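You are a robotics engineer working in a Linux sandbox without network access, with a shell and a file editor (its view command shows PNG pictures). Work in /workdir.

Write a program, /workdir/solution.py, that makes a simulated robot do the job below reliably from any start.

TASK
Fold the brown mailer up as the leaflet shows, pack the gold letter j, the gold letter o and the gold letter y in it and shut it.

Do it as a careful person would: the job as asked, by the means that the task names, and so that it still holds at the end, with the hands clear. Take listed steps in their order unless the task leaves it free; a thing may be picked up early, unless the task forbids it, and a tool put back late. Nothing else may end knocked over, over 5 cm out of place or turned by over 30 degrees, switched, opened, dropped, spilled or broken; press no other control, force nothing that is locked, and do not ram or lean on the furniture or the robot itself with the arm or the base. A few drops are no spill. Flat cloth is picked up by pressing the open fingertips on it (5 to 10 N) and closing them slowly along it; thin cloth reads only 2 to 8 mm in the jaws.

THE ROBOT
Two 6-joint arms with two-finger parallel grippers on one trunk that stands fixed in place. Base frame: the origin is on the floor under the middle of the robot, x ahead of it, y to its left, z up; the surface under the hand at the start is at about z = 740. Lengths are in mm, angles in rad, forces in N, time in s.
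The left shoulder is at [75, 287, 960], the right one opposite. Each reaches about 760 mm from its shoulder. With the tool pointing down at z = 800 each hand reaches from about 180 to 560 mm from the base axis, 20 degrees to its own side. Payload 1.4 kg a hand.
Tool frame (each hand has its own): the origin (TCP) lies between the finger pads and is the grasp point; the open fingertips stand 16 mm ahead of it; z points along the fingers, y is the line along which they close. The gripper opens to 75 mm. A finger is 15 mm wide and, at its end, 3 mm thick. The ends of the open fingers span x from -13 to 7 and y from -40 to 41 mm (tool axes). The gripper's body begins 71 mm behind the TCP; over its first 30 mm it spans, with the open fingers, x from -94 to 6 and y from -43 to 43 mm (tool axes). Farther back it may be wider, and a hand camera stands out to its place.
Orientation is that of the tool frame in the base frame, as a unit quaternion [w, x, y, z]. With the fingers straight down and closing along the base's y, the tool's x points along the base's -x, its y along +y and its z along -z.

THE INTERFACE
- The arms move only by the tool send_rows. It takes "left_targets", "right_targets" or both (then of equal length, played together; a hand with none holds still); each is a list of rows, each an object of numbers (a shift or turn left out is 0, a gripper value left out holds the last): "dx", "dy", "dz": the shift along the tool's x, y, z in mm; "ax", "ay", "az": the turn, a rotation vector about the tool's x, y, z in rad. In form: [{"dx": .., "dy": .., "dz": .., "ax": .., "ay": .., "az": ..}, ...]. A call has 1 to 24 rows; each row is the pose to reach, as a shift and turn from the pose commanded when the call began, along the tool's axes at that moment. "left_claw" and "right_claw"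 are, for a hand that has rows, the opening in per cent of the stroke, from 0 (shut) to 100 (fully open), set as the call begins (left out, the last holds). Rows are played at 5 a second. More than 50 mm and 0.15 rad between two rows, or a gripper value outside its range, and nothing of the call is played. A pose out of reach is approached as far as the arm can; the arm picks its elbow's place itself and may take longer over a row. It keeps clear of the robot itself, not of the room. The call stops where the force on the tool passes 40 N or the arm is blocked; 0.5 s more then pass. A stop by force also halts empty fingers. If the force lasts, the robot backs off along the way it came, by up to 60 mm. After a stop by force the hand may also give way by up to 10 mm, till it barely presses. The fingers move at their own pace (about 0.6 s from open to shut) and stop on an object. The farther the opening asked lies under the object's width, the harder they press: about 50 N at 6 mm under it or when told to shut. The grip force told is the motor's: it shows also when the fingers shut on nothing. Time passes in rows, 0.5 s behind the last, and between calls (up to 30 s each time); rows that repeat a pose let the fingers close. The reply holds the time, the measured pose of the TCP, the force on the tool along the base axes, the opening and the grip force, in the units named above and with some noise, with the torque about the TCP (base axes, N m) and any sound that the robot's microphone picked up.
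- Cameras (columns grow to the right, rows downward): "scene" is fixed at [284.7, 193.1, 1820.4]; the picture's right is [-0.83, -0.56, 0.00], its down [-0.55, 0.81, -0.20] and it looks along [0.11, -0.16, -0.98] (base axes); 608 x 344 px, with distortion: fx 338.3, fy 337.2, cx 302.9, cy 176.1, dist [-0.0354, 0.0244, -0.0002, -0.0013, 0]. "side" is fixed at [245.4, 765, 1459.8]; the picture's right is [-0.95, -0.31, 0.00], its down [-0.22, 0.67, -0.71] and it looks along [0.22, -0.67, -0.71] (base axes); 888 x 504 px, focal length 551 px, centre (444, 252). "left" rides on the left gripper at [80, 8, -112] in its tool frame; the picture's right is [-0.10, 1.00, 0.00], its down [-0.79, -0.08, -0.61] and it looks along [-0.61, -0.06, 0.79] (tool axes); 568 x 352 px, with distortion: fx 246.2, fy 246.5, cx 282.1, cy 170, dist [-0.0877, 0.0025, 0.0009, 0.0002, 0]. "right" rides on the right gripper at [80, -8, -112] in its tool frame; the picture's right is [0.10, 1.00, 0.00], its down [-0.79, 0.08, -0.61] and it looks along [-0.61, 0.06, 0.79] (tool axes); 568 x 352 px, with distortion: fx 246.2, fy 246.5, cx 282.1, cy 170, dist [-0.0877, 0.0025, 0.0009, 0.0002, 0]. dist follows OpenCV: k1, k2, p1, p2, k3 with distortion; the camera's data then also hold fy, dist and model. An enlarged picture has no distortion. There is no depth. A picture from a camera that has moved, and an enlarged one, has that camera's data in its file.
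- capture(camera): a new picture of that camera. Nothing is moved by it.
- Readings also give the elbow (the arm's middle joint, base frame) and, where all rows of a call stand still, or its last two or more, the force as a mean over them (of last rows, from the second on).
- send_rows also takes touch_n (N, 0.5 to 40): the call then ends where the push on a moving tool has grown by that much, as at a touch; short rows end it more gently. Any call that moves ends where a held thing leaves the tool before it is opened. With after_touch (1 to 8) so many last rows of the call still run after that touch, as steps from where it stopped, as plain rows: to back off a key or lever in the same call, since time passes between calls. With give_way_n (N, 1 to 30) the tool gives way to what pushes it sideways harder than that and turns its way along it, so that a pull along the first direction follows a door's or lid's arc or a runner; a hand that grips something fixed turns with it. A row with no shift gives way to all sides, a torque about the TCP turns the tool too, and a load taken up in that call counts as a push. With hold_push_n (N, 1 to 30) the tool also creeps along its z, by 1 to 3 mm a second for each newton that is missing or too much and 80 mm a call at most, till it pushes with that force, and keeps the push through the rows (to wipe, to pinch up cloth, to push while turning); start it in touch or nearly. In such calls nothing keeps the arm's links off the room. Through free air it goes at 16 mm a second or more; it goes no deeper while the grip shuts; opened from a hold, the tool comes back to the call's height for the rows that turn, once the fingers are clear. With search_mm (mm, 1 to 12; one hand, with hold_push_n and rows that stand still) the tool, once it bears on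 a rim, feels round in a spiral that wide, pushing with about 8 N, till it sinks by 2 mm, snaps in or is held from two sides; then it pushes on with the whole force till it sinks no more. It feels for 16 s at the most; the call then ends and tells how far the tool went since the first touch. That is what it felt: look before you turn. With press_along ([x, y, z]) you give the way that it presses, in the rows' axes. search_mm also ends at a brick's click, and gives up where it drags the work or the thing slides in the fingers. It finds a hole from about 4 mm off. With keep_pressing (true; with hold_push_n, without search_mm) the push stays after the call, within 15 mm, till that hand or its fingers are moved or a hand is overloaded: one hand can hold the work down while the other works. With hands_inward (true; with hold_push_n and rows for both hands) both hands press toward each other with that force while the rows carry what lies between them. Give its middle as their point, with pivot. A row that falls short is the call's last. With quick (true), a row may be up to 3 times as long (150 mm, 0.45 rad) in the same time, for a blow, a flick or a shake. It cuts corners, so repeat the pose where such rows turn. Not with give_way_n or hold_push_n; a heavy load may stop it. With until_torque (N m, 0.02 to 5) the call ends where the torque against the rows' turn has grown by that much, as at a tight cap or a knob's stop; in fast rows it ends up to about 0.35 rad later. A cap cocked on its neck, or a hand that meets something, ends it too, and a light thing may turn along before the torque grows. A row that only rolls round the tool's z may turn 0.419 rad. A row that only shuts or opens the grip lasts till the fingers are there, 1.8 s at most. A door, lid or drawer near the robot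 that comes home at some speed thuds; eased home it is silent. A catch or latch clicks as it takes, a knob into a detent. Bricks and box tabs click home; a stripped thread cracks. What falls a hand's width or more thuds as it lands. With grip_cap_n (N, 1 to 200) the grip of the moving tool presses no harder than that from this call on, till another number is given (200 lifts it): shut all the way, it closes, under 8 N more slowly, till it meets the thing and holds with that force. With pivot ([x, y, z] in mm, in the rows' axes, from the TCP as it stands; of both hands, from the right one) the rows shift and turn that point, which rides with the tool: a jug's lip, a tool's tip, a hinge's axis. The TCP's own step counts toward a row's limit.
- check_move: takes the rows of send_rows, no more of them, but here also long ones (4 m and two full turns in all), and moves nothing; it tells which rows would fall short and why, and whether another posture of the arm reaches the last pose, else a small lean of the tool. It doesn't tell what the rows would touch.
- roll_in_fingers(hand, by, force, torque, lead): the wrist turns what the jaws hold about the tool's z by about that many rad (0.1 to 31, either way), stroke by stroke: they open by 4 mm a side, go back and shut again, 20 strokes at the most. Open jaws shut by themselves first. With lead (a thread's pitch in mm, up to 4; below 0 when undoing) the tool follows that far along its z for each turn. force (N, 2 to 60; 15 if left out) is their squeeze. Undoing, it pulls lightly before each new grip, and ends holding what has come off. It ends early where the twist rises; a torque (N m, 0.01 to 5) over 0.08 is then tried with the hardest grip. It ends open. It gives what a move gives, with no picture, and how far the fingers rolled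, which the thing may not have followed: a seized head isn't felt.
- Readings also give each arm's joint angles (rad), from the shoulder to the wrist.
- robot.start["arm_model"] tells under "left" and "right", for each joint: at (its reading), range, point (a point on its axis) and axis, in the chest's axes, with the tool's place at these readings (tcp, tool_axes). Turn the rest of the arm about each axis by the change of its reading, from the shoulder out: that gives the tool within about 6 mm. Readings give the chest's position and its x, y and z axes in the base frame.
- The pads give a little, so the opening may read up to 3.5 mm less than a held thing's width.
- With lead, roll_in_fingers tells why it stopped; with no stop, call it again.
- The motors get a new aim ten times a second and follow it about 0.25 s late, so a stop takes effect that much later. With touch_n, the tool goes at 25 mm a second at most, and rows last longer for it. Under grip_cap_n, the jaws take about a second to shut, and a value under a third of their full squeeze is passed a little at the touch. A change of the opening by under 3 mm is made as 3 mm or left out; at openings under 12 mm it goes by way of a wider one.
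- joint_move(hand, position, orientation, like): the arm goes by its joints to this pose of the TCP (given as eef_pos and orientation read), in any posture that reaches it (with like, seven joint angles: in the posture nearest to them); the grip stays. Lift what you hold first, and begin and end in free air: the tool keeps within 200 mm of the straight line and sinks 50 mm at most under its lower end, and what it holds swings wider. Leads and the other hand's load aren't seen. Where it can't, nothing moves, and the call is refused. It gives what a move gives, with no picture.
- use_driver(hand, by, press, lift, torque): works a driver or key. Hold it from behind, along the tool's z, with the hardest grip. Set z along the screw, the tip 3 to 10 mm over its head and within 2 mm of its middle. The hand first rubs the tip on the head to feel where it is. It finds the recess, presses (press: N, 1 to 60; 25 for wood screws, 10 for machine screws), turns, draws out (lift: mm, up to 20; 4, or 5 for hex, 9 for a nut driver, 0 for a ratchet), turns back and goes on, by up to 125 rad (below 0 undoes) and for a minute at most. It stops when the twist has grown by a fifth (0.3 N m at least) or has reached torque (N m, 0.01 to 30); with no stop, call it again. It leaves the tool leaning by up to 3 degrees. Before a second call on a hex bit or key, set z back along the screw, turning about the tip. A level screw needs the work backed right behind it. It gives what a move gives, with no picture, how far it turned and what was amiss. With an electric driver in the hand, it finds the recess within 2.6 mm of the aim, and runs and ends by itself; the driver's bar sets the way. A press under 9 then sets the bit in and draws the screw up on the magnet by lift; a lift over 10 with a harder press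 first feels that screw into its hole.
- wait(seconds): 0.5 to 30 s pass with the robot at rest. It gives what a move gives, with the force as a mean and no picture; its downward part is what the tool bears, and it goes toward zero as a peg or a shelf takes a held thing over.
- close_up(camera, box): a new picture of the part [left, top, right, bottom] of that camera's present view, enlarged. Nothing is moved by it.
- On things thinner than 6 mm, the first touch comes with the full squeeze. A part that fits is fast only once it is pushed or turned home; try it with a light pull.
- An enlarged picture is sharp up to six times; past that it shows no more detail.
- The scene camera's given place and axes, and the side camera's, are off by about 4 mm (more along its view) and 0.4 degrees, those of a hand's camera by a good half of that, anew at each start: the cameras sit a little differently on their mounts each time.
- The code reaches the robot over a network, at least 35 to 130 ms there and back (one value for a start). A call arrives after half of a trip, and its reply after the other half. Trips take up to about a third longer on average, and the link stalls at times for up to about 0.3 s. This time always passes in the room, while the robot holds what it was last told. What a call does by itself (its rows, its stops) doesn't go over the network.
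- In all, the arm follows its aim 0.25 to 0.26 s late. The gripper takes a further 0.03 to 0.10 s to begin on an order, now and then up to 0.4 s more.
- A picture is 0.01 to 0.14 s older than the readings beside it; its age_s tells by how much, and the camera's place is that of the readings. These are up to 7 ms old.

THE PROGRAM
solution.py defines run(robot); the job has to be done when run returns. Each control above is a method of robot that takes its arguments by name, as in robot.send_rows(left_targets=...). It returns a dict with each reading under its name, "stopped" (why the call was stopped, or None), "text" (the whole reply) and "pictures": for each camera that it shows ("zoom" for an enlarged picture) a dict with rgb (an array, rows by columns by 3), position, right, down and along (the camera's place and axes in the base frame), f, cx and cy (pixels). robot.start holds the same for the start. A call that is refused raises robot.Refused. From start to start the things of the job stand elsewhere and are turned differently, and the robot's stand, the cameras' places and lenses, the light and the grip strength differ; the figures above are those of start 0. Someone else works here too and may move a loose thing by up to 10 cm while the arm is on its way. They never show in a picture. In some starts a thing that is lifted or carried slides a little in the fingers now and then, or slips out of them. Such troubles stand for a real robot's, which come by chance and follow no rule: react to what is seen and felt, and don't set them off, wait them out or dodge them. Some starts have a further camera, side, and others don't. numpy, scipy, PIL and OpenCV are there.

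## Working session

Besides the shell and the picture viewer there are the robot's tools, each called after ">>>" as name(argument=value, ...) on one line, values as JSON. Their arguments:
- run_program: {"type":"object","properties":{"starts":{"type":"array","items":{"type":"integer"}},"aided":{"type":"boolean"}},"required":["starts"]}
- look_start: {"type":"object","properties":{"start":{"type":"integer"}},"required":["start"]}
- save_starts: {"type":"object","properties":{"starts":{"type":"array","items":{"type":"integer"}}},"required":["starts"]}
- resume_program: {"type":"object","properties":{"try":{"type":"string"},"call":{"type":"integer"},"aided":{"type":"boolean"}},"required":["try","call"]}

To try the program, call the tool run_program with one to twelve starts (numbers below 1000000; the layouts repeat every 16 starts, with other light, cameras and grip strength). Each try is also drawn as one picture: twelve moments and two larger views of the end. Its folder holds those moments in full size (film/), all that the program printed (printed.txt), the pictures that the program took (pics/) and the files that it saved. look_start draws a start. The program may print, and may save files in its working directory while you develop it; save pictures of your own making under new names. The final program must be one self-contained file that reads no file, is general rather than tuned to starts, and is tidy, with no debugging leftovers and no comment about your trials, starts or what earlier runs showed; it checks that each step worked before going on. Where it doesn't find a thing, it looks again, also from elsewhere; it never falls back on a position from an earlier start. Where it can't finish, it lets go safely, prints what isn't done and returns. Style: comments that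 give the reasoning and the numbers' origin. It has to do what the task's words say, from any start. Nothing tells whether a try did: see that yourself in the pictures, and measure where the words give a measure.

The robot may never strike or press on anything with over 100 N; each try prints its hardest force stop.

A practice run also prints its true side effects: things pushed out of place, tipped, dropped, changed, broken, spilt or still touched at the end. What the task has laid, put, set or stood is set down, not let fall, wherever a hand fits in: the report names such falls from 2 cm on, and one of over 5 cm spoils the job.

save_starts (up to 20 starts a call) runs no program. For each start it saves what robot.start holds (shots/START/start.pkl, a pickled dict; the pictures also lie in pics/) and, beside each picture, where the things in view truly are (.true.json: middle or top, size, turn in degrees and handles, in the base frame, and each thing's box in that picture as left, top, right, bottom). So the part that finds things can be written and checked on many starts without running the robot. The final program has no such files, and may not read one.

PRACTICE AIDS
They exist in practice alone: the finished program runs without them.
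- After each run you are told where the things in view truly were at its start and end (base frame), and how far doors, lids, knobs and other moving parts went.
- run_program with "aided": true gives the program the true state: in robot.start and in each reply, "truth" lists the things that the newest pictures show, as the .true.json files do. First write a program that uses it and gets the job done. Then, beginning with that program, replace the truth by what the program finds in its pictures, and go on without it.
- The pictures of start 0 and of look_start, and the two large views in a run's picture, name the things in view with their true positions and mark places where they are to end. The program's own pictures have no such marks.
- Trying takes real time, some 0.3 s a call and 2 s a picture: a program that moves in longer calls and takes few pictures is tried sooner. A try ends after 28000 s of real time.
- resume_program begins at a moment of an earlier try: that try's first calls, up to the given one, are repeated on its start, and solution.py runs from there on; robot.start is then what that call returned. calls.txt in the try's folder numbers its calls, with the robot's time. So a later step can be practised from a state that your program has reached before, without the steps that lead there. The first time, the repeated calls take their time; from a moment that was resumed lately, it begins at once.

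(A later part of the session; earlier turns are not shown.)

```bash
cd /workdir/dev && cat k6_work.py k7_look.py
```

```text
from k5_letters import *  # DEV

# --------------------------------------------------------------------------
# Motions of the hands, given in the mailer's frame.
# --------------------------------------------------------------------------

FULL_GRIP = 200        # the value that lifts a cap on the grip; under a cap, empty jaws move slowly


def parking_place(arm):
    """Beside the table, where the scene camera sees past the arm."""
    return pose([170, 540 * arm.side, 1000], attitude(50 * arm.side))


class Moving:
    """Knows where the mailer is and how it is folded, and moves the hands round it."""

    def __init__(self, robot):
        self.robot, self.hands = robot, Hands(robot)
        self.left, self.right = self.hands.left, self.hands.right
        self.box = station(400, 50, 0)     # the middle of the table, round which the mailer is first sought
        self.angles = {}                   # of the creases that have been folded
        self.note = lambda *a, **k: None  # DEV

    def go(self, arm, tools, speed=100.0, jaws=None, **options):
        """In straight lines through one pose or a list of them."""
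        tools = tools if isinstance(tools, list) else [tools]
        self.hands.move(arm, [self.box @ tool for tool in tools], speed, jaws, **options)

    def where(self, arm):
        return inv(self.box) @ arm.tool

    def aimed(self, arm):
        return inv(self.box) @ arm.aim

    def bearing(self, arm, tool, newtons, point=None, sideways=(0, 0, 0)):
        """The pose to command so that the hand stays at tool and bears down with that force, at a point or else
        at the fingertips.  sideways is a further force, as a share of that one."""
        tool = self.box @ tool
        point = apply(tool, [0, 0, FINGERTIP]) if point is None else apply(self.box, point)
        force = newtons * self.box[:3, :3] @ (np.array([0, 0, -1]) + sideways)
        return inv(self.box) @ pressed(arm.side, tool, force, point)

    def follow(self, arm, steps, speed=50.0, slack=np.zeros(3)):
        """steps: (tool, force on the work, its point, jaws).  The joints' friction and the card's stiffness are known
        only roughly, so most of what the hand falls short by is added to the next step, up to 14 mm: a few newtons."""
        for tool, force, point, jaws in steps:
            command = self.bearing(arm, tool, 1, point, force + np.array([0, 0, 1]))
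            self.go(arm, shifted(command, slack), speed, jaws, rest=1)
            slack = np.clip(slack + 0.8 * (tool[:3, 3] - self.where(arm)[:3, 3]), -14, 14)
            if jaws: self.note("follow %s" % slack.round(), "box", "lid", "tuck")  # DEV
        return slack

    def reach(self, arm, tools, speed=90):
        """Through poses in free air, closer than the joints' friction allows at one go."""
        return self.follow(arm, [(tool, np.zeros(3), None, None) for tool in tools], speed)

    def choose(self, arm, choices, plan, enough=0.15):
        """The first choice whose planned poses all leave the arm enough room, or else the one that leaves most."""
        other = self.hands.other(arm).aim
        best = (-np.inf, None)
        for choice in choices:
            room = min(min(arm.margin(self.box @ tool), wrist_clearance(self.box @ tool, other) / 150)
                       for tool in plan(choice))
            best = max(best, (room, choice), key=lambda entry: entry[0])
            if room > enough:
                break
        return best[1]

    def clearance(self, arm, tool, opening, load):
        """Distance from the hand at tool, with the points of its load, to raised panels, other hand and table."""
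        other = self.hands.other(arm)
        points = apply(tool, np.r_[hand_points(opening), load])
        to_hand = cKDTree(apply(self.where(other), hand_points(other.width))).query(points)[0].min() - 6
        return min(card_clearance(points, self.angles), to_hand, points[:, 2].min(),
                   wrist_clearance(tool, self.where(other)) + 10)

    def travel(self, arm, tool, jaws=None, load=np.zeros((0, 3)), speed=220):
        """Through free air, by the first of some ways round that keeps the hand 15 mm off everything,
        or, near the ends, no closer than it is there.  The jaws shut on leaving, or open on arrival."""
        here = self.aimed(arm)
        ends = [(end[:3, 3], self.clearance(arm, end, arm.width, load) - 3) for end in (here, tool)]

        def spare(place):
            wanted = min(15, *(room + 0.15 * np.linalg.norm(place[:3, 3] - at) for at, room in ends))
            return self.clearance(arm, place, arm.width, load) - wanted

        # Either end may be left upward, toward the arm's own side or toward the robot; short detours come first.
        detours = [(0, 0, 0), (0, 0, 40), (0, 80, 0), (0, 0, 90), (0, 100, 50), (-60, 0, 50), (0, 190, 0),
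                   (-60, 130, 60), (0, 0, 150), (0, 190, 90), (-60, 260, 40)]
        offsets = [np.multiply(detour, [1, arm.side, 1]) for detour in detours]
        ways = []
        for i, k in sorted(itertools.product(range(len(offsets)), repeat=2), key=sum):
            stops = [self.box @ t for t in (here, shifted(here, offsets[i]), shifted(tool, offsets[k]), tool)]
            if min(arm.margin(stop) for stop in stops[1:3]) < min(0.03, arm.margin(stops[0]), arm.margin(stops[3])):
                continue
            path = stops[:2] + arm.swing_path(*stops[1:3]) + stops[3:]
            on_the_way = [between(a, b, share) for a, b in zip(path, path[1:])
                          for share in np.linspace(0, 1, int(gap(a, b, 0) / 14) + 2)[1:]]
            ways.append((min(spare(inv(self.box) @ place) for place in on_the_way), path))
            if ways[-1][0] >= 0:
                break
        _, path = max(ways, key=lambda way: way[0])
        self.note("travel", room=_, a=ends[0][1], b=ends[1][1], tried=len(ways))  # DEV
        shutting = jaws is not None and jaws < arm.width
        self.hands.move(arm, path[1:], speed, **({"jaws": jaws, "grip_cap_n": FULL_GRIP} if shutting else {}))
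        if arm.adrift:
            self.hands.jump(arm, path[-1])
        if jaws is not None and not shutting:
            self.go(arm, tool, jaws=jaws, grip_cap_n=FULL_GRIP)

    def park(self, *arms):
        for arm in arms:
            if gap(arm.aim, parking_place(arm)) > 40:
                self.travel(arm, inv(self.box) @ parking_place(arm))

    def lift_off(self, arm, height=90):
        """Straight up.  Where that is beyond the wrist's travel, the fingers lean away from the shoulder."""
        here = self.where(arm)
        goal, axis = up(here, height), unit(np.cross(here[:3, 3] - apply(inv(self.box), arm_root(arm.side)), [0, 0, 1]))

        def plan(lean):
            return [hinge(goal[:3, 3], axis, lean * DEG) @ goal]

        self.go(arm, [up(here, 4)] + plan(self.choose(arm, (0, 6, 12, 18, 26, 34), plan, 0.03)), 150)

    def retreat(self):
        """Ease every push, let go, and rise over the flaps, which may spring up to 160 mm, before going aside.
        The first 30 mm go slowly: walls that spring open at once would tip the mailer over."""
        for arm in (self.left, self.right):
            if gap(arm.aim, parking_place(arm)) > 40:
                with contextlib.suppress(Setback):
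                    self.go(arm, self.where(arm), 60)
                    self.go(arm, self.where(arm), jaws=arm.width + 20 * (arm.width > 1), grip_cap_n=FULL_GRIP, rest=2)
                    self.go(arm, up(self.where(arm), 30), 20)
                    self.lift_off(arm, max(200 - self.where(arm)[2, 3], 50))
        for arm in (self.left, self.right):
            try:
                self.park(arm)
            except Setback:
                self.hands.jump(arm, parking_place(arm))

from k6_work import *  # DEV

# --------------------------------------------------------------------------
# Looking.  A good fit meets over 0.9 of the mailer's outline; brown furniture
# behind it or a panel at another angle takes 0.1 to 0.3 off that.  A letter in
# plain view scores over 0.8, one that is half hidden or tilted about 0.6.
# --------------------------------------------------------------------------

BOARD = TABLE + 9      # top of the board that the letters lie on


def better(fit, bolder):
    """A flap's end can stand in for the mailer's, so a fit that departs further from what was expected
    counts only where it meets clearly more of the outline."""
    return bolder if bolder.share > fit.share + 0.05 else fit


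class Looking(Moving):
    """Keeps track of the mailer with the scene camera, and uses the hands' cameras from nearby."""

    def __init__(self, robot):
        super().__init__(robot)
        self.scene_error = np.eye(4)       # from the scene camera's stated pose to its fitted one
        self.casts = {name: colour_cast(robot.start["pictures"][name], name != "scene")
                      for name in ("scene", "left", "right")}
        self.locked = set()                # panels that the tabs hold at right angles

    def scene_photo(self, points=None):
        """The whole scene, or the part with these points enlarged, with a border of 14 pixels."""
        if points is None:
            picture = self.robot.capture(camera="scene")["pictures"]["scene"]
        else:
            whole = self.robot.start["pictures"]["scene"]
            at = Photo(whole, self.scene_error @ camera_pose(whole), self.casts["scene"]).pixels(points)
            size = np.array(whole["rgb"].shape[1::-1])
            box = np.r_[np.clip(at.min(0) - 14, 0, size - 28), np.clip(at.max(0) + 14, 28, size)]
            picture = self.robot.close_up(camera="scene", box=box.tolist())["pictures"]["zoom"]
        photo = Photo(picture, self.scene_error @ camera_pose(picture), self.casts["scene"])
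        for arm in (self.left, self.right):
            photo.hide(arm_parts(arm.side, arm.read, arm.tool, arm.width))
        return photo

    def hand_photo(self, arm):
        self.hands.take(self.robot.wait(seconds=0.5))      # pictures are up to 0.14 s older than their pose
        picture = self.robot.capture(camera=arm.hand)["pictures"][arm.hand]
        photo = Photo(picture, arm.camera(picture), self.casts[arm.hand])
        photo.hide(finger_parts(arm.tool, arm.width))
        return photo

    def overviews(self):
        """Photos of the table with the arms parked: the scene camera's, and if need be each hand's from above."""
        self.park(self.left, self.right)
        yield self.scene_photo()
        for arm in (self.right, self.left):
            self.travel(arm, inv(self.box) @ pose([300, 200 * arm.side, 1010], attitude(0, 14)), jaws=75)
            photo = self.hand_photo(arm)
            self.park(arm)
            yield photo

    def fit_mailer(self, box, names=(), spreads=(ON_TABLE,)):
        """Fit to a close-up of the place box.  The named panels may be at any angle.
        The other folded ones have 6 degrees of play, or 1.5 once they are locked; a raised lid has 3."""
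        angles = dict(self.angles)
        states = (angles, {**angles, **dict.fromkeys(names, 0)})
        photo = self.scene_photo(np.concatenate([faces[0] for state in states for faces in edge_points(box, state)]))

        def fit(box):
            play = dict.fromkeys(("lid", "tuck", ("wing", 1), ("wing", -1)), 3) if angles.get("back", 0) > 45 else {}
            play.update({name: 1.5 if name in self.locked else 6 for name in angles})
            best = Fit(photo, box, angles, spreads[0], play)
            for spread in spreads[1:] * int(best.share < 0.96):
                best = better(best, Fit(photo, box, angles, spread, play))
            return best

        if names:
            box = fit(box).box
            for name in names + names[:-1]:      # twice round, since one panel may hide another
                angles[name] = panel_angle(photo, box, angles, name, range(0, 105, 4))
        return fit(box)

    def find_mailer(self, names=(), spread=ON_TABLE, turns=range(-44, 45, 4)):
        """Seek it all over the table, with one camera after the other."""
        for photo in self.overviews():
            fit = self.fit_mailer(search_mailer(photo, self.box, self.angles, 300, turns), names, [spread])
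            if fit.share > 0.7:
                return fit
        raise Unfinished("the mailer cannot be made out")

    def settle(self, fit):
        """Take the fitted place as the mailer's.  Gives how far that is from where it was thought to be."""
        before, self.box = self.box, station(*fit.box[:2, 3], heading_of(fit.box))
        self.note("look", fit=fit, before=before)  # DEV
        return gap(before, self.box)

    def with_walls(self, names):
        walls = ("back", "front", ("outer", 1), ("outer", -1))
        return names + tuple(name for name in walls if name in self.angles and name not in names)

    def look(self, *names):
        """Follow the mailer, and the named panels, with the hands where they are.  Gives how far it has moved.
        Panels are asked for only while a hand holds the mailer."""
        fit = self.fit_mailer(self.box, names, [IN_PLACE] if names else [IN_PLACE, ON_TABLE])
        if fit.share < 0.8:      # a wall or flap may stand otherwise than was thought
            fit = better(fit, self.fit_mailer(self.box, self.with_walls(names), [IN_PLACE]))
        if fit.share < 0.8:      # or someone may have moved the mailer, by up to 100 mm
            elsewhere = search_mailer(self.scene_photo(), self.box, self.angles, 130, range(-44, 45, 4))
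            fit = better(fit, self.fit_mailer(elsewhere, names))
        expect(fit.share > 0.55, "the mailer does not look as it should")
        self.angles.update({name: fit.angles[name] for name in names})
        return self.settle(fit)

    def survey(self, *names):
        """With the arms out of the way, measure the mailer's place and the angles of the named panels."""
        self.park(self.right, self.left)
        fit = self.fit_mailer(self.box, names)
        if fit.share < 0.75:
            fit = self.find_mailer(self.with_walls(names))
        self.settle(fit)
        self.angles.update({name: fit.angles[name] for name in names})
        self.note("survey", *names)  # DEV

    def approach(self, arm, tool, jaws=None):
        """To a pose near the mailer, which may have been shifted meanwhile.
        Past 30 mm, the step's plan may no longer be in reach."""
        self.travel(arm, tool, jaws)
        shift = self.look()
        expect(shift <= 30, "the mailer has been moved")
        if shift > 4:
            self.go(arm, tool)

    def calibration_views(self, arm):
        """Seven poses that show much of the blank from 265 mm, and differ as widely as can be in the joints.
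        The camera's line of sight is taken 20 degrees off the fingers, where they do not hide it."""
        photo = self.hand_photo(arm)
        edges = np.concatenate([faces[1] for faces in edge_points(self.box, {})])
        views = []
        for heading, lean, bank, u, v in itertools.product((-70, -45, -20, 5, 25), (-15, 0, 15, 30), (-15, 0, 15),
                                                           (0, 50, 100, 150), (-50, 30, 110, 190)):
            axes = attitude(heading * arm.side, lean, bank * arm.side)
            eye = apply(self.box, [u, v * arm.side, 0]) - 265 * axes @ [-0.35, 0, 0.94]
            tool = pose(eye - axes @ arm.mount[:3, 3], axes)
            # Nearer to the robot than x = 200, the beam that carries the arms hides the blank's front.
            # The 85 mm of height leave room for the errors that are not yet known.
            if eye[0] > 200 and tool[2, 3] > TABLE + 85 and arm.margin(tool) > 0.12:
                photo.camera = tool @ arm.mount
                seen = sample(photo.clear, photo.pixels(edges)).mean()
                views += [(seen, inverse(arm.side, tool)[0], tool)] * int(seen > 0.2)
        views = sorted(views, key=lambda view: -view[0])[:max(len(views) * 2 // 3, 12)]
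        chosen = views[:1]
        while 0 < len(chosen) < 7:
            chosen.append(max(views, key=lambda view: min(np.linalg.norm(view[1] - other[1]) for other in chosen)))
        return [view[2] for view in chosen]

    def calibrate(self, arm):
        """Fit the arm's errors to its camera's views of the flat blank.  Gives whether that worked: it takes
        five views, whose 30 numbers outweigh the 20 errors, and a blank that has lain still."""
        arm.sightings = []
        for tool in self.calibration_views(arm):
            with contextlib.suppress(Setback):      # a view from short of the pose serves as well
                self.travel(arm, inv(self.box) @ tool)
            photo = self.hand_photo(arm)
            guesses = (self.box, search_mailer(photo, self.box, {}, 60, range(-12, 13, 3)))
            fit = max((Fit(photo, guess, {}, IN_HAND) for guess in guesses), key=lambda fit: fit.share)
            self.note("sighting", fit=fit, arm=arm)  # DEV
            if fit.share * fit.points > 55 and fit.share > 0.8:
                arm.add_sighting(photo, self.box, fit)
        before = self.box
        self.survey()
        return len(arm.sightings) >= 5 and gap(before, self.box) < 3

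    def seen_angles(self, arm, tool, names, most):
        """The angles of the named panels, up to most degrees, by the hand's camera from tool."""
        self.travel(arm, tool, jaws=75)
        photo = self.hand_photo(arm)
        self.park(arm)
        angles = dict(self.angles)
        for name in names:
            angles[name] = panel_angle(photo, self.box, angles, name, range(0, most + 1, 2))
        fit = Fit(photo, self.box, angles, NEAR_HAND, {"lid": 3, "tuck": 3, **dict.fromkeys(names, 6)})
        self.note("angles %s %s %.2f %d" % ([angles[n] for n in names], [round(fit.angles[n]) for n in names], fit.share, fit.points), "lid", "tuck", *names)  # DEV
        return {name: fit.angles[name] for name in names}

    def find_letters(self, names):
        """The letters outside the mailer; looks from elsewhere till all of names are among them."""
        grid = level_grid(np.array([450, -50, BOARD + 12]), 480, 3)      # all that the arms can reach
        in_box = (np.abs(apply(inv(self.box), grid)[..., :2]) < [WALL_U + 5, SIDE_V + 5]).all(2)
        on_table = ~in_box & (np.abs(grid[..., 0] - 450) < 330)
        for by_hand, photo in enumerate(self.overviews()):
            gold = (sample(photo.gold, photo.pixels(grid)) > 0.5) & on_table
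            _, labels, stats, _ = cv2.connectedComponentsWithStats(cv2.dilate(gold.astype(np.uint8), np.ones((3, 3))))
            areas = stats[:, cv2.CC_STAT_AREA] * 9      # a letter with its margin covers 1500 to 3000 square mm
            spots = [np.r_[grid[labels == k].mean(0)[:2], BOARD] for k in np.argsort(np.abs(areas - 2200))[:5]
                     if 700 < areas[k] < 9000]
            views = [(photo if by_hand else self.scene_photo(level_grid(spot, 45, 45).reshape(-1, 3)), spot)
                     for spot in spots]
            found = read_letters(views, 40, 0.7)
            # A letter may have been moved off the board.  That is half as bright as the table, a shadow two thirds.
            grey, clear = (sample(layer, photo.pixels(grid)) for layer in (photo.grey, photo.clear))
            for letter in found.values():
                dark = grey < 0.62 * np.percentile(grey[on_table & (clear > 0.9)], 60)
                around = (np.abs(np.linalg.norm(grid - letter.place[:3, 3], axis=2) - 40) < 6) & (clear > 0.9)
                letter.place[2, 3] = TABLE if around.any() and dark[around].mean() <= 0.1 else BOARD
                self.note("dark %.2f" % dark[around].mean())  # DEV
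            self.note("letters", found=found)  # DEV
            if all(name in found for name in names):
                break
        return found

    def see_letter(self, arm, letter):
        """Its place by the hand's camera, which leaves out most of the arm's errors."""
        seen = search_letter(self.hand_photo(arm), letter, 24, 24)
        self.note("seen", found={"b": seen}, arm=arm)  # DEV
        return seen

    def look_inside(self):
        """The letters on the mailer's floor.  The camera is over the left wall, 290 mm up, and sees past all four."""
        self.park(self.right)
        self.approach(self.left, pose([-12, -10, 178], attitude(-90, -10)), jaws=75)
        photo = self.hand_photo(self.left)
        found = read_letters([(photo, apply(self.box, [0, v, CARD])) for v in (-50, 0, 50)], 36, 0.55)
        self.note("inside", found=found)  # DEV
        self.park(self.left)
        return found
```

```bash
cd /workdir/dev && cat k4_arm.py; cat xlib.py
```

```text
from k3_vision import *  # DEV

# --------------------------------------------------------------------------
# The hand's shape, from the stated sizes and from pictures of it.  A finger is
# a wedge: straight on the camera's side (+x) and slanted on the other.
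# --------------------------------------------------------------------------

FINGERTIP = 16.0                       # ahead of the TCP
DOWN = np.diag([-1.0, 1.0, -1.0])      # fingers down, closing along y, camera toward the robot


def attitude(heading, lean=0.0, bank=0.0):
    """Tool axes from degrees: the heading of the fingers' slanted edge, the fingertips' lean
    toward that heading, and their lean to the left of it."""
    return rz(heading * DEG) @ rx(bank * DEG) @ ry(-lean * DEG) @ DOWN


def tip_at(point, axes, x=0.0, y=0.0):
    """The tool's pose that puts the fingertips' point (x, y in tool axes) at a place."""
    return pose(np.asarray(point, float) - axes @ [x, y, FINGERTIP], axes)


def backed_off(tool, distance):
    return tool @ pose([0, 0, -distance])


def hand_points(opening):
    """Points on the hand's edges (tool axes): fingers, slide, motor, and the camera on its stick."""
    points = []
    for z in np.arange(FINGERTIP, -69, -8.4):
        thick = max(3 + 0.152 * (FINGERTIP - z), 6.5 - 0.44 * (z + 7))
        slanted = max(-6 - 1.24 * (FINGERTIP - z), -94)
        points += [[x, s * (opening / 2 + y), z]
                   for x in (slanted, slanted / 2, 7) for y in (0, thick) for s in (1, -1)]
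    points += [[x, y, -76] for x in (-94, -44, 6) for y in (-45, 0, 45)]
    points += [[-44 + 32 * np.cos(a), 32 * np.sin(a), z] for a in np.arange(8) * np.pi / 4 for z in (-110, -160, -210)]
    points += [[x, y, z] for x in (20, 36, 53, 70, 86, 102) for y in (-20, 20) for z in (-105, -135)]
    return np.array(points)


def finger_parts(tool, opening):
    """Sets of points whose hulls cover the slide and each finger, with 2 mm to spare."""
    hand = hand_points(opening)
    _, y, z = hand.T
    return [apply(tool, np.r_[hand[part] + [0, 2, 2], hand[part] + [0, -2, 2]])
            for part in ((z < -55) & (z > -80), (y > 0) & (z > -70), (y < 0) & (z > -70))]


def arm_parts(side, read, tool, opening):
    """Sets of points whose hulls cover the links, the fingers with their slide, the motor, and the camera."""
    ball = np.array([unit(v) for v in itertools.product((-1, 0, 1), repeat=3) if any(v)])
    joints = arm_points(side, inverse(side, read)[0])[0]
    hand = hand_points(opening)
    groups = (hand[:, 2] > -80, (hand[:, 2] < -70) & (hand[:, 0] < 10), hand[:, 0] > 10)
    return ([np.r_[a + 58 * ball, b + 58 * ball] for a, b in zip(joints, joints[1:] + [apply(tool, [-44, 0, -215])])]
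            + [(apply(tool, hand[group])[:, None] + 10 * ball).reshape(-1, 3) for group in groups])


def beam_clearance(side, tool):
    """Distance to spare before the robot stops the hand at the beam that carries the arms (x < 140, z = 800 to 850).
    The four balls (centre and radius) are fitted to the answers of check_move."""
    balls = np.array([[85, 18 * side, -150, 53], [-6, -45, -49, 57], [-6, 45, -49, 57], [-55, 13 * side, -59, 113]])
    at = apply(tool, balls[:, :3])
    return (np.hypot(np.maximum(at[:, 0] - 140, 0), np.maximum(np.abs(at[:, 2] - 825) - 25, 0)) - balls[:, 3]).min()


def wrist_clearance(one, other):
    """Distance to spare before the robot stops the two wrists, which check_move keeps 135 mm apart."""
    axis = [[-46, 0, z] for z in (-160, -178, -195)]
    return np.linalg.norm(apply(one, axis)[:, None] - apply(other, axis), axis=2).min() - 135


# --------------------------------------------------------------------------
# Where a hand truly is.  The motors' readings are off by an offset in each
# joint, a shift and tilt of the arm's root and some sag under the hand's
# weight; the camera also sits a little off on its mount.  The spreads cover
# the stated 2 to 6 degrees; the means are the arm's sag as its camera shows it.
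# --------------------------------------------------------------------------

ERROR_MEAN = np.r_[np.zeros(10), -0.015, 0.006, 0.011, 0.010, np.zeros(6)]
ERROR_SPREAD = np.r_[0.012, 0.012, 0.03, 0.06, 0.03, 0.04,      # joint offsets
                     15, 5, 4, 0.008, 0.008,                    # the root's shift, and its tilt about x and y
                     0.005, 0.005, 0.005,                       # sag of elbow and wrist, in rad per N m
                     2.5, 2.5, 2.5, 0.004, 0.004, 0.004]        # the camera's mount
STIFFNESS = np.array([85.0, 85.0, 80.0, 12.0, 12.0, 11.0])      # N m per rad: the joints' give against felt force


def sag_torques(side, q):
    """Gravity's torque (N m) on elbow, wrist pitch and wrist yaw, from rough link masses in kg."""
    points, tool = arm_points(side, q)
    pitch_axis = rz(q[0])[:, 1]
    yaw_axis = rz(q[0]) @ ry(q[1] + q[2] + q[3])[:, 0]
    masses = [((points[1] + points[2]) / 2, 0.85), ((points[2] + points[3]) / 2, 0.46),
              (apply(tool, [-44, 0, -131]), 0.35), (apply(tool, [-40, 0, -95]), 0.55)]
    return np.array([sum(-9.81e-3 * kg * (axis[0] * (at - joint)[1] - axis[1] * (at - joint)[0])
                         for at, kg in masses[k:])
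                     for k, (axis, joint) in enumerate(zip((pitch_axis, pitch_axis, yaw_axis), points[1:]))])


def true_tool(side, errors, read):
    """The tool's true pose for a pose as it is read."""
    q = inverse(side, read)[0]
    bent = q + errors[:6]
    bent[2:5] += errors[11:14] * sag_torques(side, q)
    root = pose(arm_root(side))
    return root @ twist(np.r_[errors[6:11], 0]) @ inv(root) @ forward(side, bent) @ inv(forward(side, q)) @ read


def pressed(side, tool, force, point):
    """The pose to command so that the soft arm, held at tool, pushes with force at point.  Each joint is led
    by its torque over its stiffness, so the hand neither drifts nor tilts under the load."""
    q = inverse(side, tool)[0]
    here = forward(side, q)
    local = apply(inv(here), point)
    torques = np.array([(apply(forward(side, q + 1e-5 * step), local) - point) @ force / 1e-2 for step in np.eye(6)])
    give = torques / STIFFNESS
    lead = untwist(inv(here) @ forward(side, q + give))
    # An arm that is about 100 mm or 0.3 rad short of its command counts as blocked: at long reach press less.
    give /= max(1, np.linalg.norm(lead[:3]) / 88, np.linalg.norm(lead[3:]) / 0.26)
    return forward(side, q + give) @ inv(here) @ tool


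class Arm:
    """One arm's readings, its last command, and the errors that turn either into a true pose."""

    def __init__(self, hand, first_reply):
        self.hand, self.side = hand, 1 if hand == "left" else -1
        self.errors = ERROR_MEAN.copy()
        self.sightings = []
        self.adrift = True                 # whether the commanded pose is known only roughly
        self.take(first_reply)
        self.command = self.read.copy()
        self.mount = inv(self.read) @ camera_pose(first_reply["pictures"][hand])

    def take(self, reply):
        self.read = pose(reply[self.hand + "_eef_pos"], from_quaternion(reply[self.hand + "_orientation"]))
        self.force = np.array(reply[self.hand + "_wrist_force"], float)  # DEV
        self.width = reply[self.hand + "_width"]

    @property
    def tool(self):
        return true_tool(self.side, self.errors, self.read)

    @property
    def aim(self):
        return true_tool(self.side, self.errors, self.command)

    def reading_for(self, tool):
        """The inverse of true_tool.  The errors change slowly with the pose, so a few corrections do."""
        read = tool
        for _ in range(4):
            read = twist(untwist(tool @ inv(true_tool(self.side, self.errors, read)) @ read))
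        return read

    def margin(self, tool):
        """Room to the nearest limit: of a joint in rad, or of the beam in units of 150 mm."""
        read = self.reading_for(tool)
        return min(inverse(self.side, read)[1], beam_clearance(self.side, read) / 150)

    def swing_path(self, here, there):
        """Poses after here up to there, evenly spaced in the joints, so that none is out of range."""
        first, last = (inverse(self.side, self.reading_for(tool))[0] for tool in (here, there))
        shares = np.linspace(0, 1, int(np.abs(last - first).max() / 0.25) + 2)[1:-1]
        reads = [forward(self.side, first + share * (last - first)) for share in shares]
        return [true_tool(self.side, self.errors, read) for read in reads] + [there]

    def camera(self, picture, errors=None):
        """True pose of the hand's camera when it took the picture."""
        errors = self.errors if errors is None else errors
        return true_tool(self.side, errors, camera_pose(picture) @ inv(self.mount)) @ self.mount @ twist(errors[14:])

    def add_sighting(self, photo, box, fit):
        """Refit the errors to all views of the mailer so far.  It lies at box; the photo shows it as in fit."""
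        scatter = np.diag([0.55, 0.55, 0.45, 0.0015, 0.0015, 0.0015]) ** 2      # play in the joints
        weight = np.linalg.cholesky(np.linalg.inv(np.linalg.inv(fit.information) + scatter)).T
        self.sightings.append((photo.picture, box, inv(fit.box) @ photo.camera, weight))

        def misfit(x):
            errors = ERROR_MEAN + x * ERROR_SPREAD
            return np.concatenate([x] + [weight @ untwist(seen @ inv(self.camera(picture, errors)) @ box)
                                         for picture, box, seen, weight in self.sightings])

        so_far = (self.errors - ERROR_MEAN) / ERROR_SPREAD
        found = least_squares(misfit, so_far, loss="soft_l1", f_scale=2.5, max_nfev=6)
        self.errors = ERROR_MEAN + found.x * ERROR_SPREAD


# --------------------------------------------------------------------------
# The calls that move the arms.
# --------------------------------------------------------------------------

class Unfinished(Exception):
    """A step did not work and cannot be made good."""


class Setback(Exception):
    """A step went wrong, but may be done again."""


def expect(condition, trouble):
    if not condition:
        raise Setback(trouble)


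def spaced(poses, speed):
    """Rows after the first pose, five a second, at speed (mm/s; 1 rad counts as 160 mm)
    and just inside a row's limits of 50 mm and 0.15 rad."""
    rows = []
    for last, goal in zip(poses, poses[1:]):
        step = untwist(inv(last) @ goal)
        count = int(np.ceil(max(1, np.linalg.norm(step[:3]) / min(speed / 5, 47),
                                np.linalg.norm(step[3:]) / min(speed / 800, 0.14))))
        rows += [between(last, goal, (k + 1) / count) for k in range(count)]
    return rows


class Hands:
    """Moves both arms through true poses; keeps the commanded poses that rows count from."""

    def __init__(self, robot):
        self.robot = robot
        self.left, self.right = Arm("left", robot.start), Arm("right", robot.start)
        self.clicks = self.stops = 0

    def other(self, arm):
        return self.right if arm is self.left else self.left

    def take(self, reply):
        """Note a reply.  Any stop sets the commands of both arms back to about where they are."""
        self.left.take(reply)
        self.right.take(reply)
        self.reply = reply  # DEV
        self.clicks += str(reply.get("heard", "")).count("click")
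        if reply["stopped"]:
            for arm in (self.left, self.right):
                arm.command, arm.adrift = arm.read, True
        return reply

    def jump(self, arm, tool):
        """By the joints.  Afterwards the commanded pose is known exactly, whatever it was before."""
        read = arm.reading_for(tool)
        try:
            reply = self.robot.joint_move(hand=arm.hand, position=read[:3, 3].tolist(),
                                          orientation=to_quaternion(read[:3, :3]))
        except self.robot.Refused as refusal:
            raise Setback(f"the {arm.hand} arm cannot get there: {refusal}") from refusal
        arm.command, arm.adrift = read, False
        self.take(reply)

    def play(self, arm, rows, **options):
        """One call.  Gives the number of rows that are done with."""
        steps = [untwist(inv(arm.command) @ row).tolist() for row in rows]
        options[arm.hand + "_targets"] = [dict(zip(("dx", "dy", "dz", "ax", "ay", "az"), step)) for step in steps]
        poses, arm.command = [arm.command] + rows, rows[-1]
        reply = self.take(self.robot.send_rows(**options))
        if reply["stopped"]:
            # Card often slips from fingers that only guide it; a grip that matters is checked by its width.
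            if "left the tool" not in reply["stopped"]:
                self.stops += 1
            return int(re.search(r"stopped in row (\d+)", reply["text"]).group(1)) - 1
        short = re.search(r"row (\d+): [^;]*; short by ([\d.]+) mm and ([\d.]+) rad", reply["text"])
        if not short:
            return len(rows)
        # A row that falls short ends the call, somewhere on the way to that row.
        row, missing = int(short[1]), float(short[2]) + 100 * float(short[3])
        arm.command = between(poses[row], poses[row - 1], min(missing / (gap(poses[row], poses[row - 1]) + 1e-6), 1))
        arm.adrift = True
        if missing > 22:      # less is no more than the lead of a light press
            raise Setback(f"a pose was out of the {arm.hand} arm's reach")
        return row

    def move(self, arm, tools, speed, jaws=None, rest=0, **options):
        """Through true poses at speed (mm/s), with the jaws' opening in mm and so many still rows at the end."""
        rows = [arm.reading_for(tool) for tool in spaced([arm.aim] + tools + tools[-1:] * rest, speed)]
        if jaws is not None:
            options[arm.hand + "_claw"] = float(np.clip(jaws / 0.75, 0, 100))
        other, stops = self.other(arm), self.stops
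        while rows:
            push = other.command
            rows[:1] = spaced([arm.command, rows[0]], np.inf if self.stops == stops else 40)
            rows = rows[self.play(arm, rows[:24], **options):]
            # A stop slackens both arms: the other one takes up its push again.
            if other.command is not push and gap(push, other.read, 0) > 10:
                self.play(other, spaced([other.command, push], 150))
            # One stop may be the jolt of a first touch, and the move goes on slowly.  A second one is an obstacle.
            expect(self.stops < stops + 2, f"the {arm.hand} hand is blocked")

from k9_job import *  # DEV
import pickle, time, os, sys, traceback
np.set_printoptions(precision=1,suppress=True,linewidth=200)
NAME={'front wall':'front','back wall':'back','lid':'lid','tuck flap':'tuck','front ear':'front ear','back ear':'back ear','outer wall':'outer','wall top':'rim','inner wall':'inner','lid wing':'wing'}
CODE={'front':'F','back':'B','lid':'Lid','tuck':'Tk','front ear':'fe','back ear':'be','outer':'o','rim':'t','inner':'i','wing':'w'}
def code(n): return CODE[n] if isinstance(n,str) else ('L' if n[1]>0 else 'R')+CODE[n[0]]
def tang(truth):
    A={}
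    for t in truth or []:
        if 'now' in t:
            n=t['name'].replace('brown mailer ','')
            A[(NAME[n.split(' ',1)[1]],1 if n[0]=='l' else -1) if n.startswith(('left ','right ')) else NAME[n]]=t['now']
    return A
def tbox(truth):
    for t in truth or []:
        if t['name']=='brown mailer': return station(*t['centre'][:2],t['yaw']+90),t['tilt']
    return None,None
def tletters(truth): return {t['name'][-1]:pose(np.array(t['centre'])-[0,0,8],rz(t['yaw']*DEG)) for t in truth or [] if 'gold letter' in t['name']}
def diff(a,b): return untwist(inv(a)@b)[[0,1,5]]*[1,1,57.3]
def xyh(b): return np.r_[b[:2,3],heading_of(b)].round()
def extra(r):
    known=('time_s','left_eef','left_ori','left_wrist','left_ft','left_wid','left_grasp','left_joint a','left_elbow','right_eef','right_ori','right_wrist','right_ft','right_wid','right_grasp','right_joint a','right_elbow','chest','left joints allow','right joints allow','left_mean','right_mean')
    return ' | '.join(l for l in r['text'].split('\n') if l and not l.startswith(known))
def start_variant(robot): return round(robot.start['left_eef_pos'][0]*10)%2
KEEP=('box','angles','locked','scene_error','ear_place','G','calls')
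class DevJob(Job):
    def __init__(W,robot,saved=None):
        W.calls=0; W.last='left'; W.dry=getattr(robot,'dry',0) is True; W.truth=None; W.G=None; W.stage=''; W.quiet=('grip','hold','scooped','free','pinch'); W.out=open('log.txt','w',buffering=1); W.time=0
        start=saved['start'] if saved else robot.start
        class Count:
            def __getattr__(s,n):
                if n=='start': return start
                f=getattr(robot,n)
                if not callable(f) or n=='Refused': return f
                def g(**k):
                    W.calls+=1; r=f(**k); W.time=r.get('time_s',W.time)
                    for h in('left','right'):
                        if h+'_targets' in k: W.last=h
                    if 'heard' in r or r['stopped'] or 'out of reach' in r['text'] or 'leant' in r['text']: W.log(' *',re.sub(r'stops so far[^|]*','',extra(r))[:200],[f.name for f in traceback.extract_stack()][-6:-3] if r['stopped'] or 'leant' in r['text'] else '')
                    if r.get('truth'): W.truth=r['truth']
                    return r
                return g
        super().__init__(Count()); W.note=W.devnote; W.hands.reply=robot.start
        if saved:
            W.__dict__.update(saved['job']); W.packed={n:Letter(*a) for n,a in saved['packed'].items()}
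            for a in(W.left,W.right): a.__dict__.update(saved['arms'][a.hand])
        if W.dry: robot.work=W; globals()['expect']=lambda *a: None
        if W.dry and os.environ.get('CARD'): W.bearing=lambda arm,tool,*a,**k: tool
    def log(W,*a): print(W.calls,*a,file=W.out)
    def keep(W,name):
        pickle.dump(dict(start={k:v for k,v in W.robot.start.items()},job={k:getattr(W,k) for k in KEEP},packed={n:(l.name,l.line,l.place) for n,l in W.packed.items()},
            arms={a.hand:{**a.__dict__,'sightings':[]} for a in(W.left,W.right)}),open('%s_%d.pkl'%(name,W.calls),'wb'))
        W.log('== kept',name,'t=%.0f'%W.time,W.tstate(W.truth))
    def tstate(W,truth,names=None):
        b,tilt=tbox(truth); A=tang(truth)
        return ('box%s t%.0f '%(xyh(b if W.G is None else W.G@b),tilt) if b is not None and (names is None or 'box' in names) else '')+' '.join('%s=%.0f'%(code(n),a) for n,a in A.items() if (abs(a)>3 if names is None else n in names))
    def devnote(W,tag,*names,arm=None,fit=None,found=None,**k):
        if tag=='travel':
            if k['room']<0 or k['tried']>25: W.log(' travel tight',{a:round(float(b)) for a,b in k.items()}); W.dry and print(W.stage,'travel tight',k,file=sys.stderr)
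        elif tag=='look':
            b=tbox(W.truth)[0]
            if b is not None and W.G is None: W.G=W.box@inv(b); W.log('frame',diff(b,W.box))
            e=diff(W.G@b,W.box) if b is not None else np.zeros(3); m=diff(k['before'],W.box)
            if np.abs(e).max()>2 or np.abs(m).max()>3 or fit.share<.85: W.log(' look moved',m,'err',e,'share %.2f'%fit.share,fit.points)
        elif tag=='survey':
            A=tang(W.truth); W.log('survey',xyh(W.box),' '.join('%s=%.0f/%.0f'%(code(n),W.angles[n],A.get(n,np.nan)) for n in names))
        elif tag=='sighting': W.log('sighting',arm.hand,'%.2f'%fit.share,fit.points,untwist(inv(W.box)@fit.box)*[1,1,1,57,57,57])
        elif found is not None:
            T=tletters(W.truth); G=np.eye(4) if W.G is None else W.G
            W.log(tag,' '.join('%s %.2f %s e%s'%(n,l.score,xyh(inv(W.box)@l.place) if tag=='inside' else xyh(l.place),(xyh(l.place)-xyh(G@T[l.name])) if l.name in T else '?') for n,l in found.items()),
                  {n:apply(inv(W.box)@G,p[:3,3]).round().tolist() for n,p in T.items()} if tag=='inside' else '')
        elif tag=='tips':
            a=W.left; T=W.where(a); W.tips=getattr(W,'tips',[])+['%.1f/%.1f v%.0f w%.0f F%.0f,%.0f;'%(*[apply(T,[6,s*names[0][1]*a.width/2,16])[2] for s in(1,-1)],apply(T,[6,names[0][1]*a.width/2,16])[1]*names[0][1]-(SIDE_END if names[0][0]=='inner' else EAR_END),a.width,*((W.box[:3,:3].T@a.force)[1:]*[names[0][1],1]))]
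            if len(W.tips)==3: W.log('tips',*W.tips); W.tips=[]
        elif tag.startswith('seat'):
            a=getattr(W.hands,W.last); T=W.where(a); A=tang(W.hands.reply.get('truth')); s=names[0]
            W.log(tag,a.hand[0],apply(T,[0,0,16]).round(),'bank %.0f'%(s*np.degrees(np.arctan2(T[1,2],-T[2,2]))),'F',(W.box[:3,:3].T@a.force).round(),'w',a.width,'%.1f %.1f %.1f'%tuple(A.get((n,s),np.nan) for n in('outer','rim','inner')),'t%.0f'%(tbox(W.hands.reply.get('truth'))[1] or 0))
        elif tag not in W.quiet:
            a=arm or getattr(W.hands,W.last)
            W.log(tag,a.hand[0],apply(W.where(a),[0,0,16]).round(),'F',(W.box[:3,:3].T@a.force).round(),'w',a.width,W.tstate(W.hands.reply.get('truth'),names))
    def record(W,photo,kind):
        if W.dry: return photo
        p=dict(photo.picture); p['rgb']=cv2.imencode('.png',p['rgb'])[1]
        pickle.dump(dict(kind=kind,call=W.calls,stage=W.stage,pic=p,camera=photo.camera,clear=cv2.imencode('.png',photo.clear)[1],truth=W.truth,G=W.G,box=W.box,angles=dict(W.angles),locked=set(W.locked)),open('shot%03d.pkl'%W.calls,'wb'))
        return photo
    def scene_photo(W,points=None): return W.record(super().scene_photo(points),'scene' if points is None else 'zoom')
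    def hand_photo(W,arm): return W.record(super().hand_photo(arm),arm.hand)
    def retreat(W):
        W.log('!! retreat',repr(sys.exc_info()[1]),[f.name for f in traceback.extract_tb(sys.exc_info()[2])][1:5],W.tstate(W.truth)); super().retreat()
class DryJob(DevJob):
    def look(W,*n): return 0
    def survey(W,*n): W.park(W.right,W.left)
    def locate(W):
        import lay; W.box=tbox(lay.things(int(os.environ.get('START',10))).values())[0]
        for a in(W.right,W.left): W.hands.jump(a,parking_place(a))
        for a in(W.left,W.right):
            V=W.calibration_views(a); print(a.hand,len(V),np.ptp([inverse(a.side,t)[0] for t in V],axis=0).round(1))
            for t in V: W.travel(a,inv(W.box)@t)
            W.park(a)
    def find_letters(W,names):
        import lay; W.park(W.left,W.right); return {n:Letter(n,LETTERS[n],p) for n,p in tletters(lay.things(int(os.environ.get('START',10))).values()).items() if n in names}
    def see_letter(W,arm,l): l.score=1; return l
    def seen_angles(W,*a): return dict.fromkeys(super().seen_angles(*a),90)
    def look_inside(W): super().look_inside(); return {}
    def hand_photo(W,arm):
        p=W.robot.start['pictures'][arm.hand]; ph=Photo(p,arm.tool@arm.mount,W.casts[arm.hand]); ph.hide(finger_parts(arm.tool,arm.width)); return ph
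def dev_run(robot,path=None,first=0,last=9,cls=DevJob):
    W=(DryJob if getattr(robot,'dry',0) is True else cls)(robot,path and pickle.load(open(path,'rb')))
    try:
        if not path: W.locate(); W.keep('cal')
        for what,action,check in W.steps()[1:][first:last]:
            W.stage=action.__name__; W.attempt(what,action,check); W.keep(W.stage)
    except (Unfinished,Setback,robot.Refused) as e:
        with contextlib.suppress(Setback,robot.Refused): W.retreat()
        print('STOPPED',W.calls,W.stage,repr(e)); W.log('STOPPED',repr(e))
    else: print('DONE',W.calls,W.time); W.log('DONE')
    return W
```

```bash
cd /workdir/runs && ls | tail -30; ls 061_start200 | head -20; sed -n 1,5p 061_start200/calls.txt | cut -c1-300; wc -l 061_start200/calls.txt; cat 061_start200/printed.txt; for s in 060_start*; do echo $s; grep -E "front held|front up|both held|helper off|  seen" $s/log.txt | cut -c1-150| tail -7; done
```

```text
058_start160
058_start164
058_start166
058_start170
058_start174
059_start160
060_start149
060_start159
060_start160
060_start161
060_start162
060_start163
060_start167
060_start168
060_start169
060_start171
060_start172
060_start173
061_start200
061_start201
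061_start202
061_start203
061_start204
061_start205
061_start206
061_start207
061_start208
061_start209
061_start210
061_start213
calls.txt
film
film.png
pics
printed.txt
solution.py
1 1.2 s joint_move
2 2.9 s joint_move
3 2.9 s capture
4 3.2 s close_up
5 4.4 s wait
564 061_start200/calls.txt
Setback in raising front and back and locking the left wall: a wall has slipped from under the finger.
Setback in packing the letters: the mailer does not look as it should.
Stopped: the mailer cannot be made out.  Not done: packing the letters; folding the lid's wings in; folding the tuck flap; shutting the lid.
060_start149
281 front held r [ -7. -68.  76.] F [-3. -0. 10.] w 62.3 box[402. 185.  21.] t0 Rfe=90 F=86
284 front up 9 r [  0. -69.  74.] F [-1. -1. 10.] w 62.3 box[402. 185.  21.] t0 Rfe=89 F=92
291   seen 65 l [67. 95. 54.] F [-0.  1.  4.] w 2.2 
301   seen 88 l [43. 95. 48.] F [0. 0. 6.] w 2.2 
304 both held 8 r [ -2. -67.  69.] F [ 2. -0. 15.] w 61.9 box[400. 185.  22.] t0 Rbe=92 Rfe=88 B=88
307 helper off l [ 43. 248. 159.] F [ 1. -0. -0.] w 30.2 box[400. 185.  22.] t0 B=87 F=89 Lid=-0
308   seen 88 87 l [ 43. 249. 159.] F [ 1. -0. -0.] w 30.2 
060_start159
308 front held r [ -6. -66.  73.] F [-2. -0. 10.] w 61.6 box[392. 191.  19.] t0 Rfe=90 F=87
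311 front up 9 r [ -1. -66.  72.] F [-0. -0.  8.] w 61.4 box[392. 191.  19.] t0 Rfe=89 F=92
318   seen 59 l [75. 94. 53.] F [2. 0. 2.] w 2.2 
328   seen 85 l [44. 93. 49.] F [ 1. -0.  4.] w 2.2 
331 both held 9 r [ -3. -63.  67.] F [ 1.  0. 15.] w 61.4 box[388. 191.  21.] t0 Rbe=94 Rfe=88 B=85
334 helper off l [ 41. 245. 161.] F [-2. -1. -2.] w 30.4 box[388. 191.  21.] t0 B=85 F=87 Lid=-0
335   seen 101 84 l [ 42. 245. 161.] F [-2. -1. -2.] w 30.4 
060_start160
295 front held r [ -9. -68.  72.] F [-2. -1. 10.] w 62.1 box[406. 191.  20.] t0 Rfe=90 F=86
298 front up 12 r [ -2. -68.  71.] F [-1. -1. 10.] w 62.1 box[406. 191.  20.] t0 Rfe=88 F=92
305   seen 68 l [64. 93. 55.] F [3. 0. 2.] w 2.1 
315   seen 88 l [44. 93. 46.] F [2. 0. 4.] w 2.1 
318 both held 12 r [ -4. -67.  65.] F [-2. -1. 14.] w 61.9 box[405. 191.  20.] t0 Rfe=88 Rbe=92 B=89
321 helper off l [ 38. 244. 156.] F [ 1. -1. -2.] w 30.2 box[405. 191.  20.] t0 F=87 B=89 Lid=0
322   seen 90 88 l [ 37. 244. 156.] F [ 2. -1. -2.] w 30.2 
060_start161
276 front held r [ -7. -69.  75.] F [-3. -1. 11.] w 62.2 box[389. 197.  21.] t0 Rfe=90 F=86
279 front up 9 r [ -0. -69.  74.] F [-3. -1. 11.] w 62.2 box[389. 197.  21.] t0 Rfe=88 F=92
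286   seen 68 l [66. 94. 53.] F [3. 1. 3.] w 2.2 
296   seen 89 l [44. 95. 48.] F [1. 0. 4.] w 2.2 
299 both held 9 r [ -1. -67.  67.] F [-0.  0. 14.] w 61.8 box[387. 198.  22.] t0 Rbe=84 Rfe=85 B=89
302 helper off l [ 41. 245. 158.] F [-2. -0. -1.] w 30.0 box[387. 198.  22.] t0 B=89 F=89 Lid=-0
303   seen 100 89 l [ 40. 243. 158.] F [-2. -0. -1.] w 30.0 
060_start162
265 front held r [ -8. -69.  73.] F [-3. -1. 10.] w 62.4 box[409. 186.  21.] t0 Rfe=89 F=86
268 front up 11 r [ -0. -69.  71.] F [-2. -0. 10.] w 62.2 box[409. 186.  21.] t0 Rfe=89 F=92
275   seen 69 l [69. 93. 53.] F [3. 2. 3.] w 2.2 
286   seen 86 l [43. 92. 47.] F [ 1. -1.  4.] w 2.2 
289 both held 11 r [ -2. -69.  66.] F [ 3.  0. 14.] w 62.0 box[402. 187.  25.] t0 Rbe=92 Rfe=89 B=86
292 helper off l [ 35. 245. 156.] F [ 1. -1.  0.] w 30.4 box[402. 187.  25.] t0 B=86 F=87 Lid=-0
293   seen 92 85 l [ 35. 245. 156.] F [ 1. -1.  0.] w 30.4 
060_start163
334 front held r [ -9. -67.  73.] F [-2.  0. 10.] w 61.6 box[399. 195.  20.] t0 Rfe=89 F=86
337 front up 10 r [ -2. -67.  72.] F [-2. -0.  9.] w 61.6 box[399. 195.  20.] t0 Rfe=88 F=92
344   seen 70 l [58. 96. 48.] F [ 2. -0.  3.] w 2.2 
354   seen 89 l [40. 98. 45.] F [-4.  1. 11.] w 2.2 
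357 both held 11 r [ -4. -65.  65.] F [ 0.  1. 15.] w 61.4 box[398. 195.  21.] t0 Rfe=86 Rbe=90 B=89
360 helper off l [ 40. 247. 156.] F [-2. -1. -1.] w 30.1 box[398. 195.  21.] t0 F=88 B=89 Lid=-0
361   seen 96 89 l [ 41. 247. 156.] F [-2. -1. -1.] w 30.1 
060_start167
368 front held r [-10. -69.  74.] F [-3. -2. 11.] w 62.2 box[392. 189.  18.] t0 Rfe=90 F=86
371 front up 10 r [ -2. -69.  73.] F [-3.  0. 10.] w 62.2 box[392. 189.  18.] t0 Rfe=89 F=92
378   seen 65 l [66. 95. 54.] F [-0. -0.  6.] w 2.1 
388   seen 88 l [43. 95. 49.] F [-3.  0.  8.] w 2.1 
391 both held 10 r [ -4. -68.  67.] F [ 2.  0. 14.] w 61.9 box[392. 190.  17.] t0 Rfe=89 Rbe=92 B=89
394 helper off l [ 41. 243. 162.] F [2. 1. 0.] w 30.0 box[392. 190.  17.] t0 F=88 B=88 Lid=-1
395   seen 88 88 l [ 40. 244. 162.] F [2. 1. 0.] w 30.0 
060_start168
277 front held r [ -8. -70.  74.] F [-3. -1. 10.] w 62.3 box[409. 193.  21.] t0 Rfe=91 F=86
280 front up 10 r [ -1. -69.  72.] F [-3. -2. 10.] w 62.3 box[409. 193.  21.] t0 Rfe=90 F=92
287   seen 69 l [59. 97. 42.] F [2. 1. 1.] w 2.2 
297   seen 86 l [40. 96. 46.] F [-1.  1.  5.] w 2.2 
300 both held 9 r [ -3. -68.  68.] F [ 0. -1. 13.] w 62.2 box[406. 196.  24.] t0 Rbe=95 Rfe=88 B=86
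303 helper off l [ 35. 253. 153.] F [ 3.  1. -0.] w 30.2 box[406. 196.  24.] t0 B=86 F=85 Lid=-0
304   seen 92 85 l [ 36. 253. 153.] F [ 3.  1. -0.] w 30.2 
060_start169
268 front held r [ -6. -68.  73.] F [-2. -1. 10.] w 62.4 box[405. 184.  21.] t0 Rfe=90 F=89
271 front up 11 r [ -2. -69.  72.] F [-3. -1. 10.] w 62.4 box[405. 184.  21.] t0 Rfe=89 F=92
278   seen 64 l [66. 94. 54.] F [2. 0. 3.] w 2.3 
288   seen 87 l [45. 93. 47.] F [ 1. -0.  3.] w 2.3 
291 both held 10 r [ -3. -69.  67.] F [ 1.  0. 14.] w 62.1 box[402. 184.  22.] t0 Rbe=88 Rfe=87 B=88
294 helper off l [ 43. 244. 160.] F [-1.  0. -1.] w 30.4 box[402. 184.  22.] t0 B=87 F=87 Lid=-0
295   seen 87 87 l [ 43. 244. 160.] F [-1.  0. -1.] w 30.4 
060_start171
276 front held r [ -8. -69.  74.] F [-1. -1. 10.] w 61.9 box[389. 190.  19.] t0 Rfe=90 F=86
279 front up 10 r [ -1. -69.  73.] F [-2. -1. 10.] w 61.8 box[389. 190.  19.] t0 Rfe=89 F=92
286   seen 68 l [61. 95. 51.] F [2. 0. 5.] w 2.3 
296   seen 85 l [44. 97. 43.] F [ 1. -0.  3.] w 2.3 
299 both held 10 r [ -2. -67.  67.] F [ 2.  1. 14.] w 61.6 box[387. 191.  21.] t0 Rfe=87 Rbe=88 B=88
302 helper off l [ 38. 249. 151.] F [ 0. -0. -1.] w 30.3 box[387. 191.  21.] t0 F=90 B=88 Lid=-0
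303   seen 90 84 l [ 39. 250. 151.] F [ 0. -0. -1.] w 30.3 
060_start172
263 front held r [ -9. -69.  73.] F [-3. -1. 10.] w 62.0 box[390. 193.  19.] t0 Rfe=90 F=86
266 front up 11 r [ -2. -69.  72.] F [-3. -2. 10.] w 62.0 box[390. 193.  19.] t0 Rfe=89 F=92
273   seen 64 l [68. 95. 57.] F [-1.  1.  9.] w 2.4 
283   seen 88 l [45. 96. 50.] F [-4.  0.  8.] w 2.4 
286 both held 11 r [ -4. -68.  66.] F [ 1. -0. 14.] w 61.6 box[390. 193.  19.] t0 Rfe=87 Rbe=86 B=88
289 helper off l [ 42. 247. 161.] F [-2. -1.  1.] w 30.4 box[390. 193.  19.] t0 F=88 B=88 Lid=-0
290   seen 104 88 l [ 42. 247. 161.] F [-2. -1.  1.] w 30.4 
060_start173
343 front held r [-10. -69.  75.] F [-4. -1. 10.] w 62.6 box[403. 194.  21.] t0 Rfe=90 F=86
346 front up 8 r [ -2. -68.  74.] F [-2. -1. 10.] w 62.4 box[403. 195.  21.] t0 Rfe=89 F=92
353   seen 68 l [65. 93. 54.] F [ 2. -1.  3.] w 2.2 
363   seen 88 l [45. 92. 47.] F [-2. -0.  8.] w 2.2 
366 both held 9 r [ -2. -68.  68.] F [-0. -0. 15.] w 62.4 box[402. 195.  22.] t0 Rfe=88 Rbe=91 B=88
369 helper off l [ 43. 243. 157.] F [ 0. -1. -0.] w 30.0 box[402. 195.  22.] t0 F=89 B=88 Lid=-0
370   seen 89 88 l [ 43. 244. 157.] F [ 0. -1. -0.] w 30.0 
```

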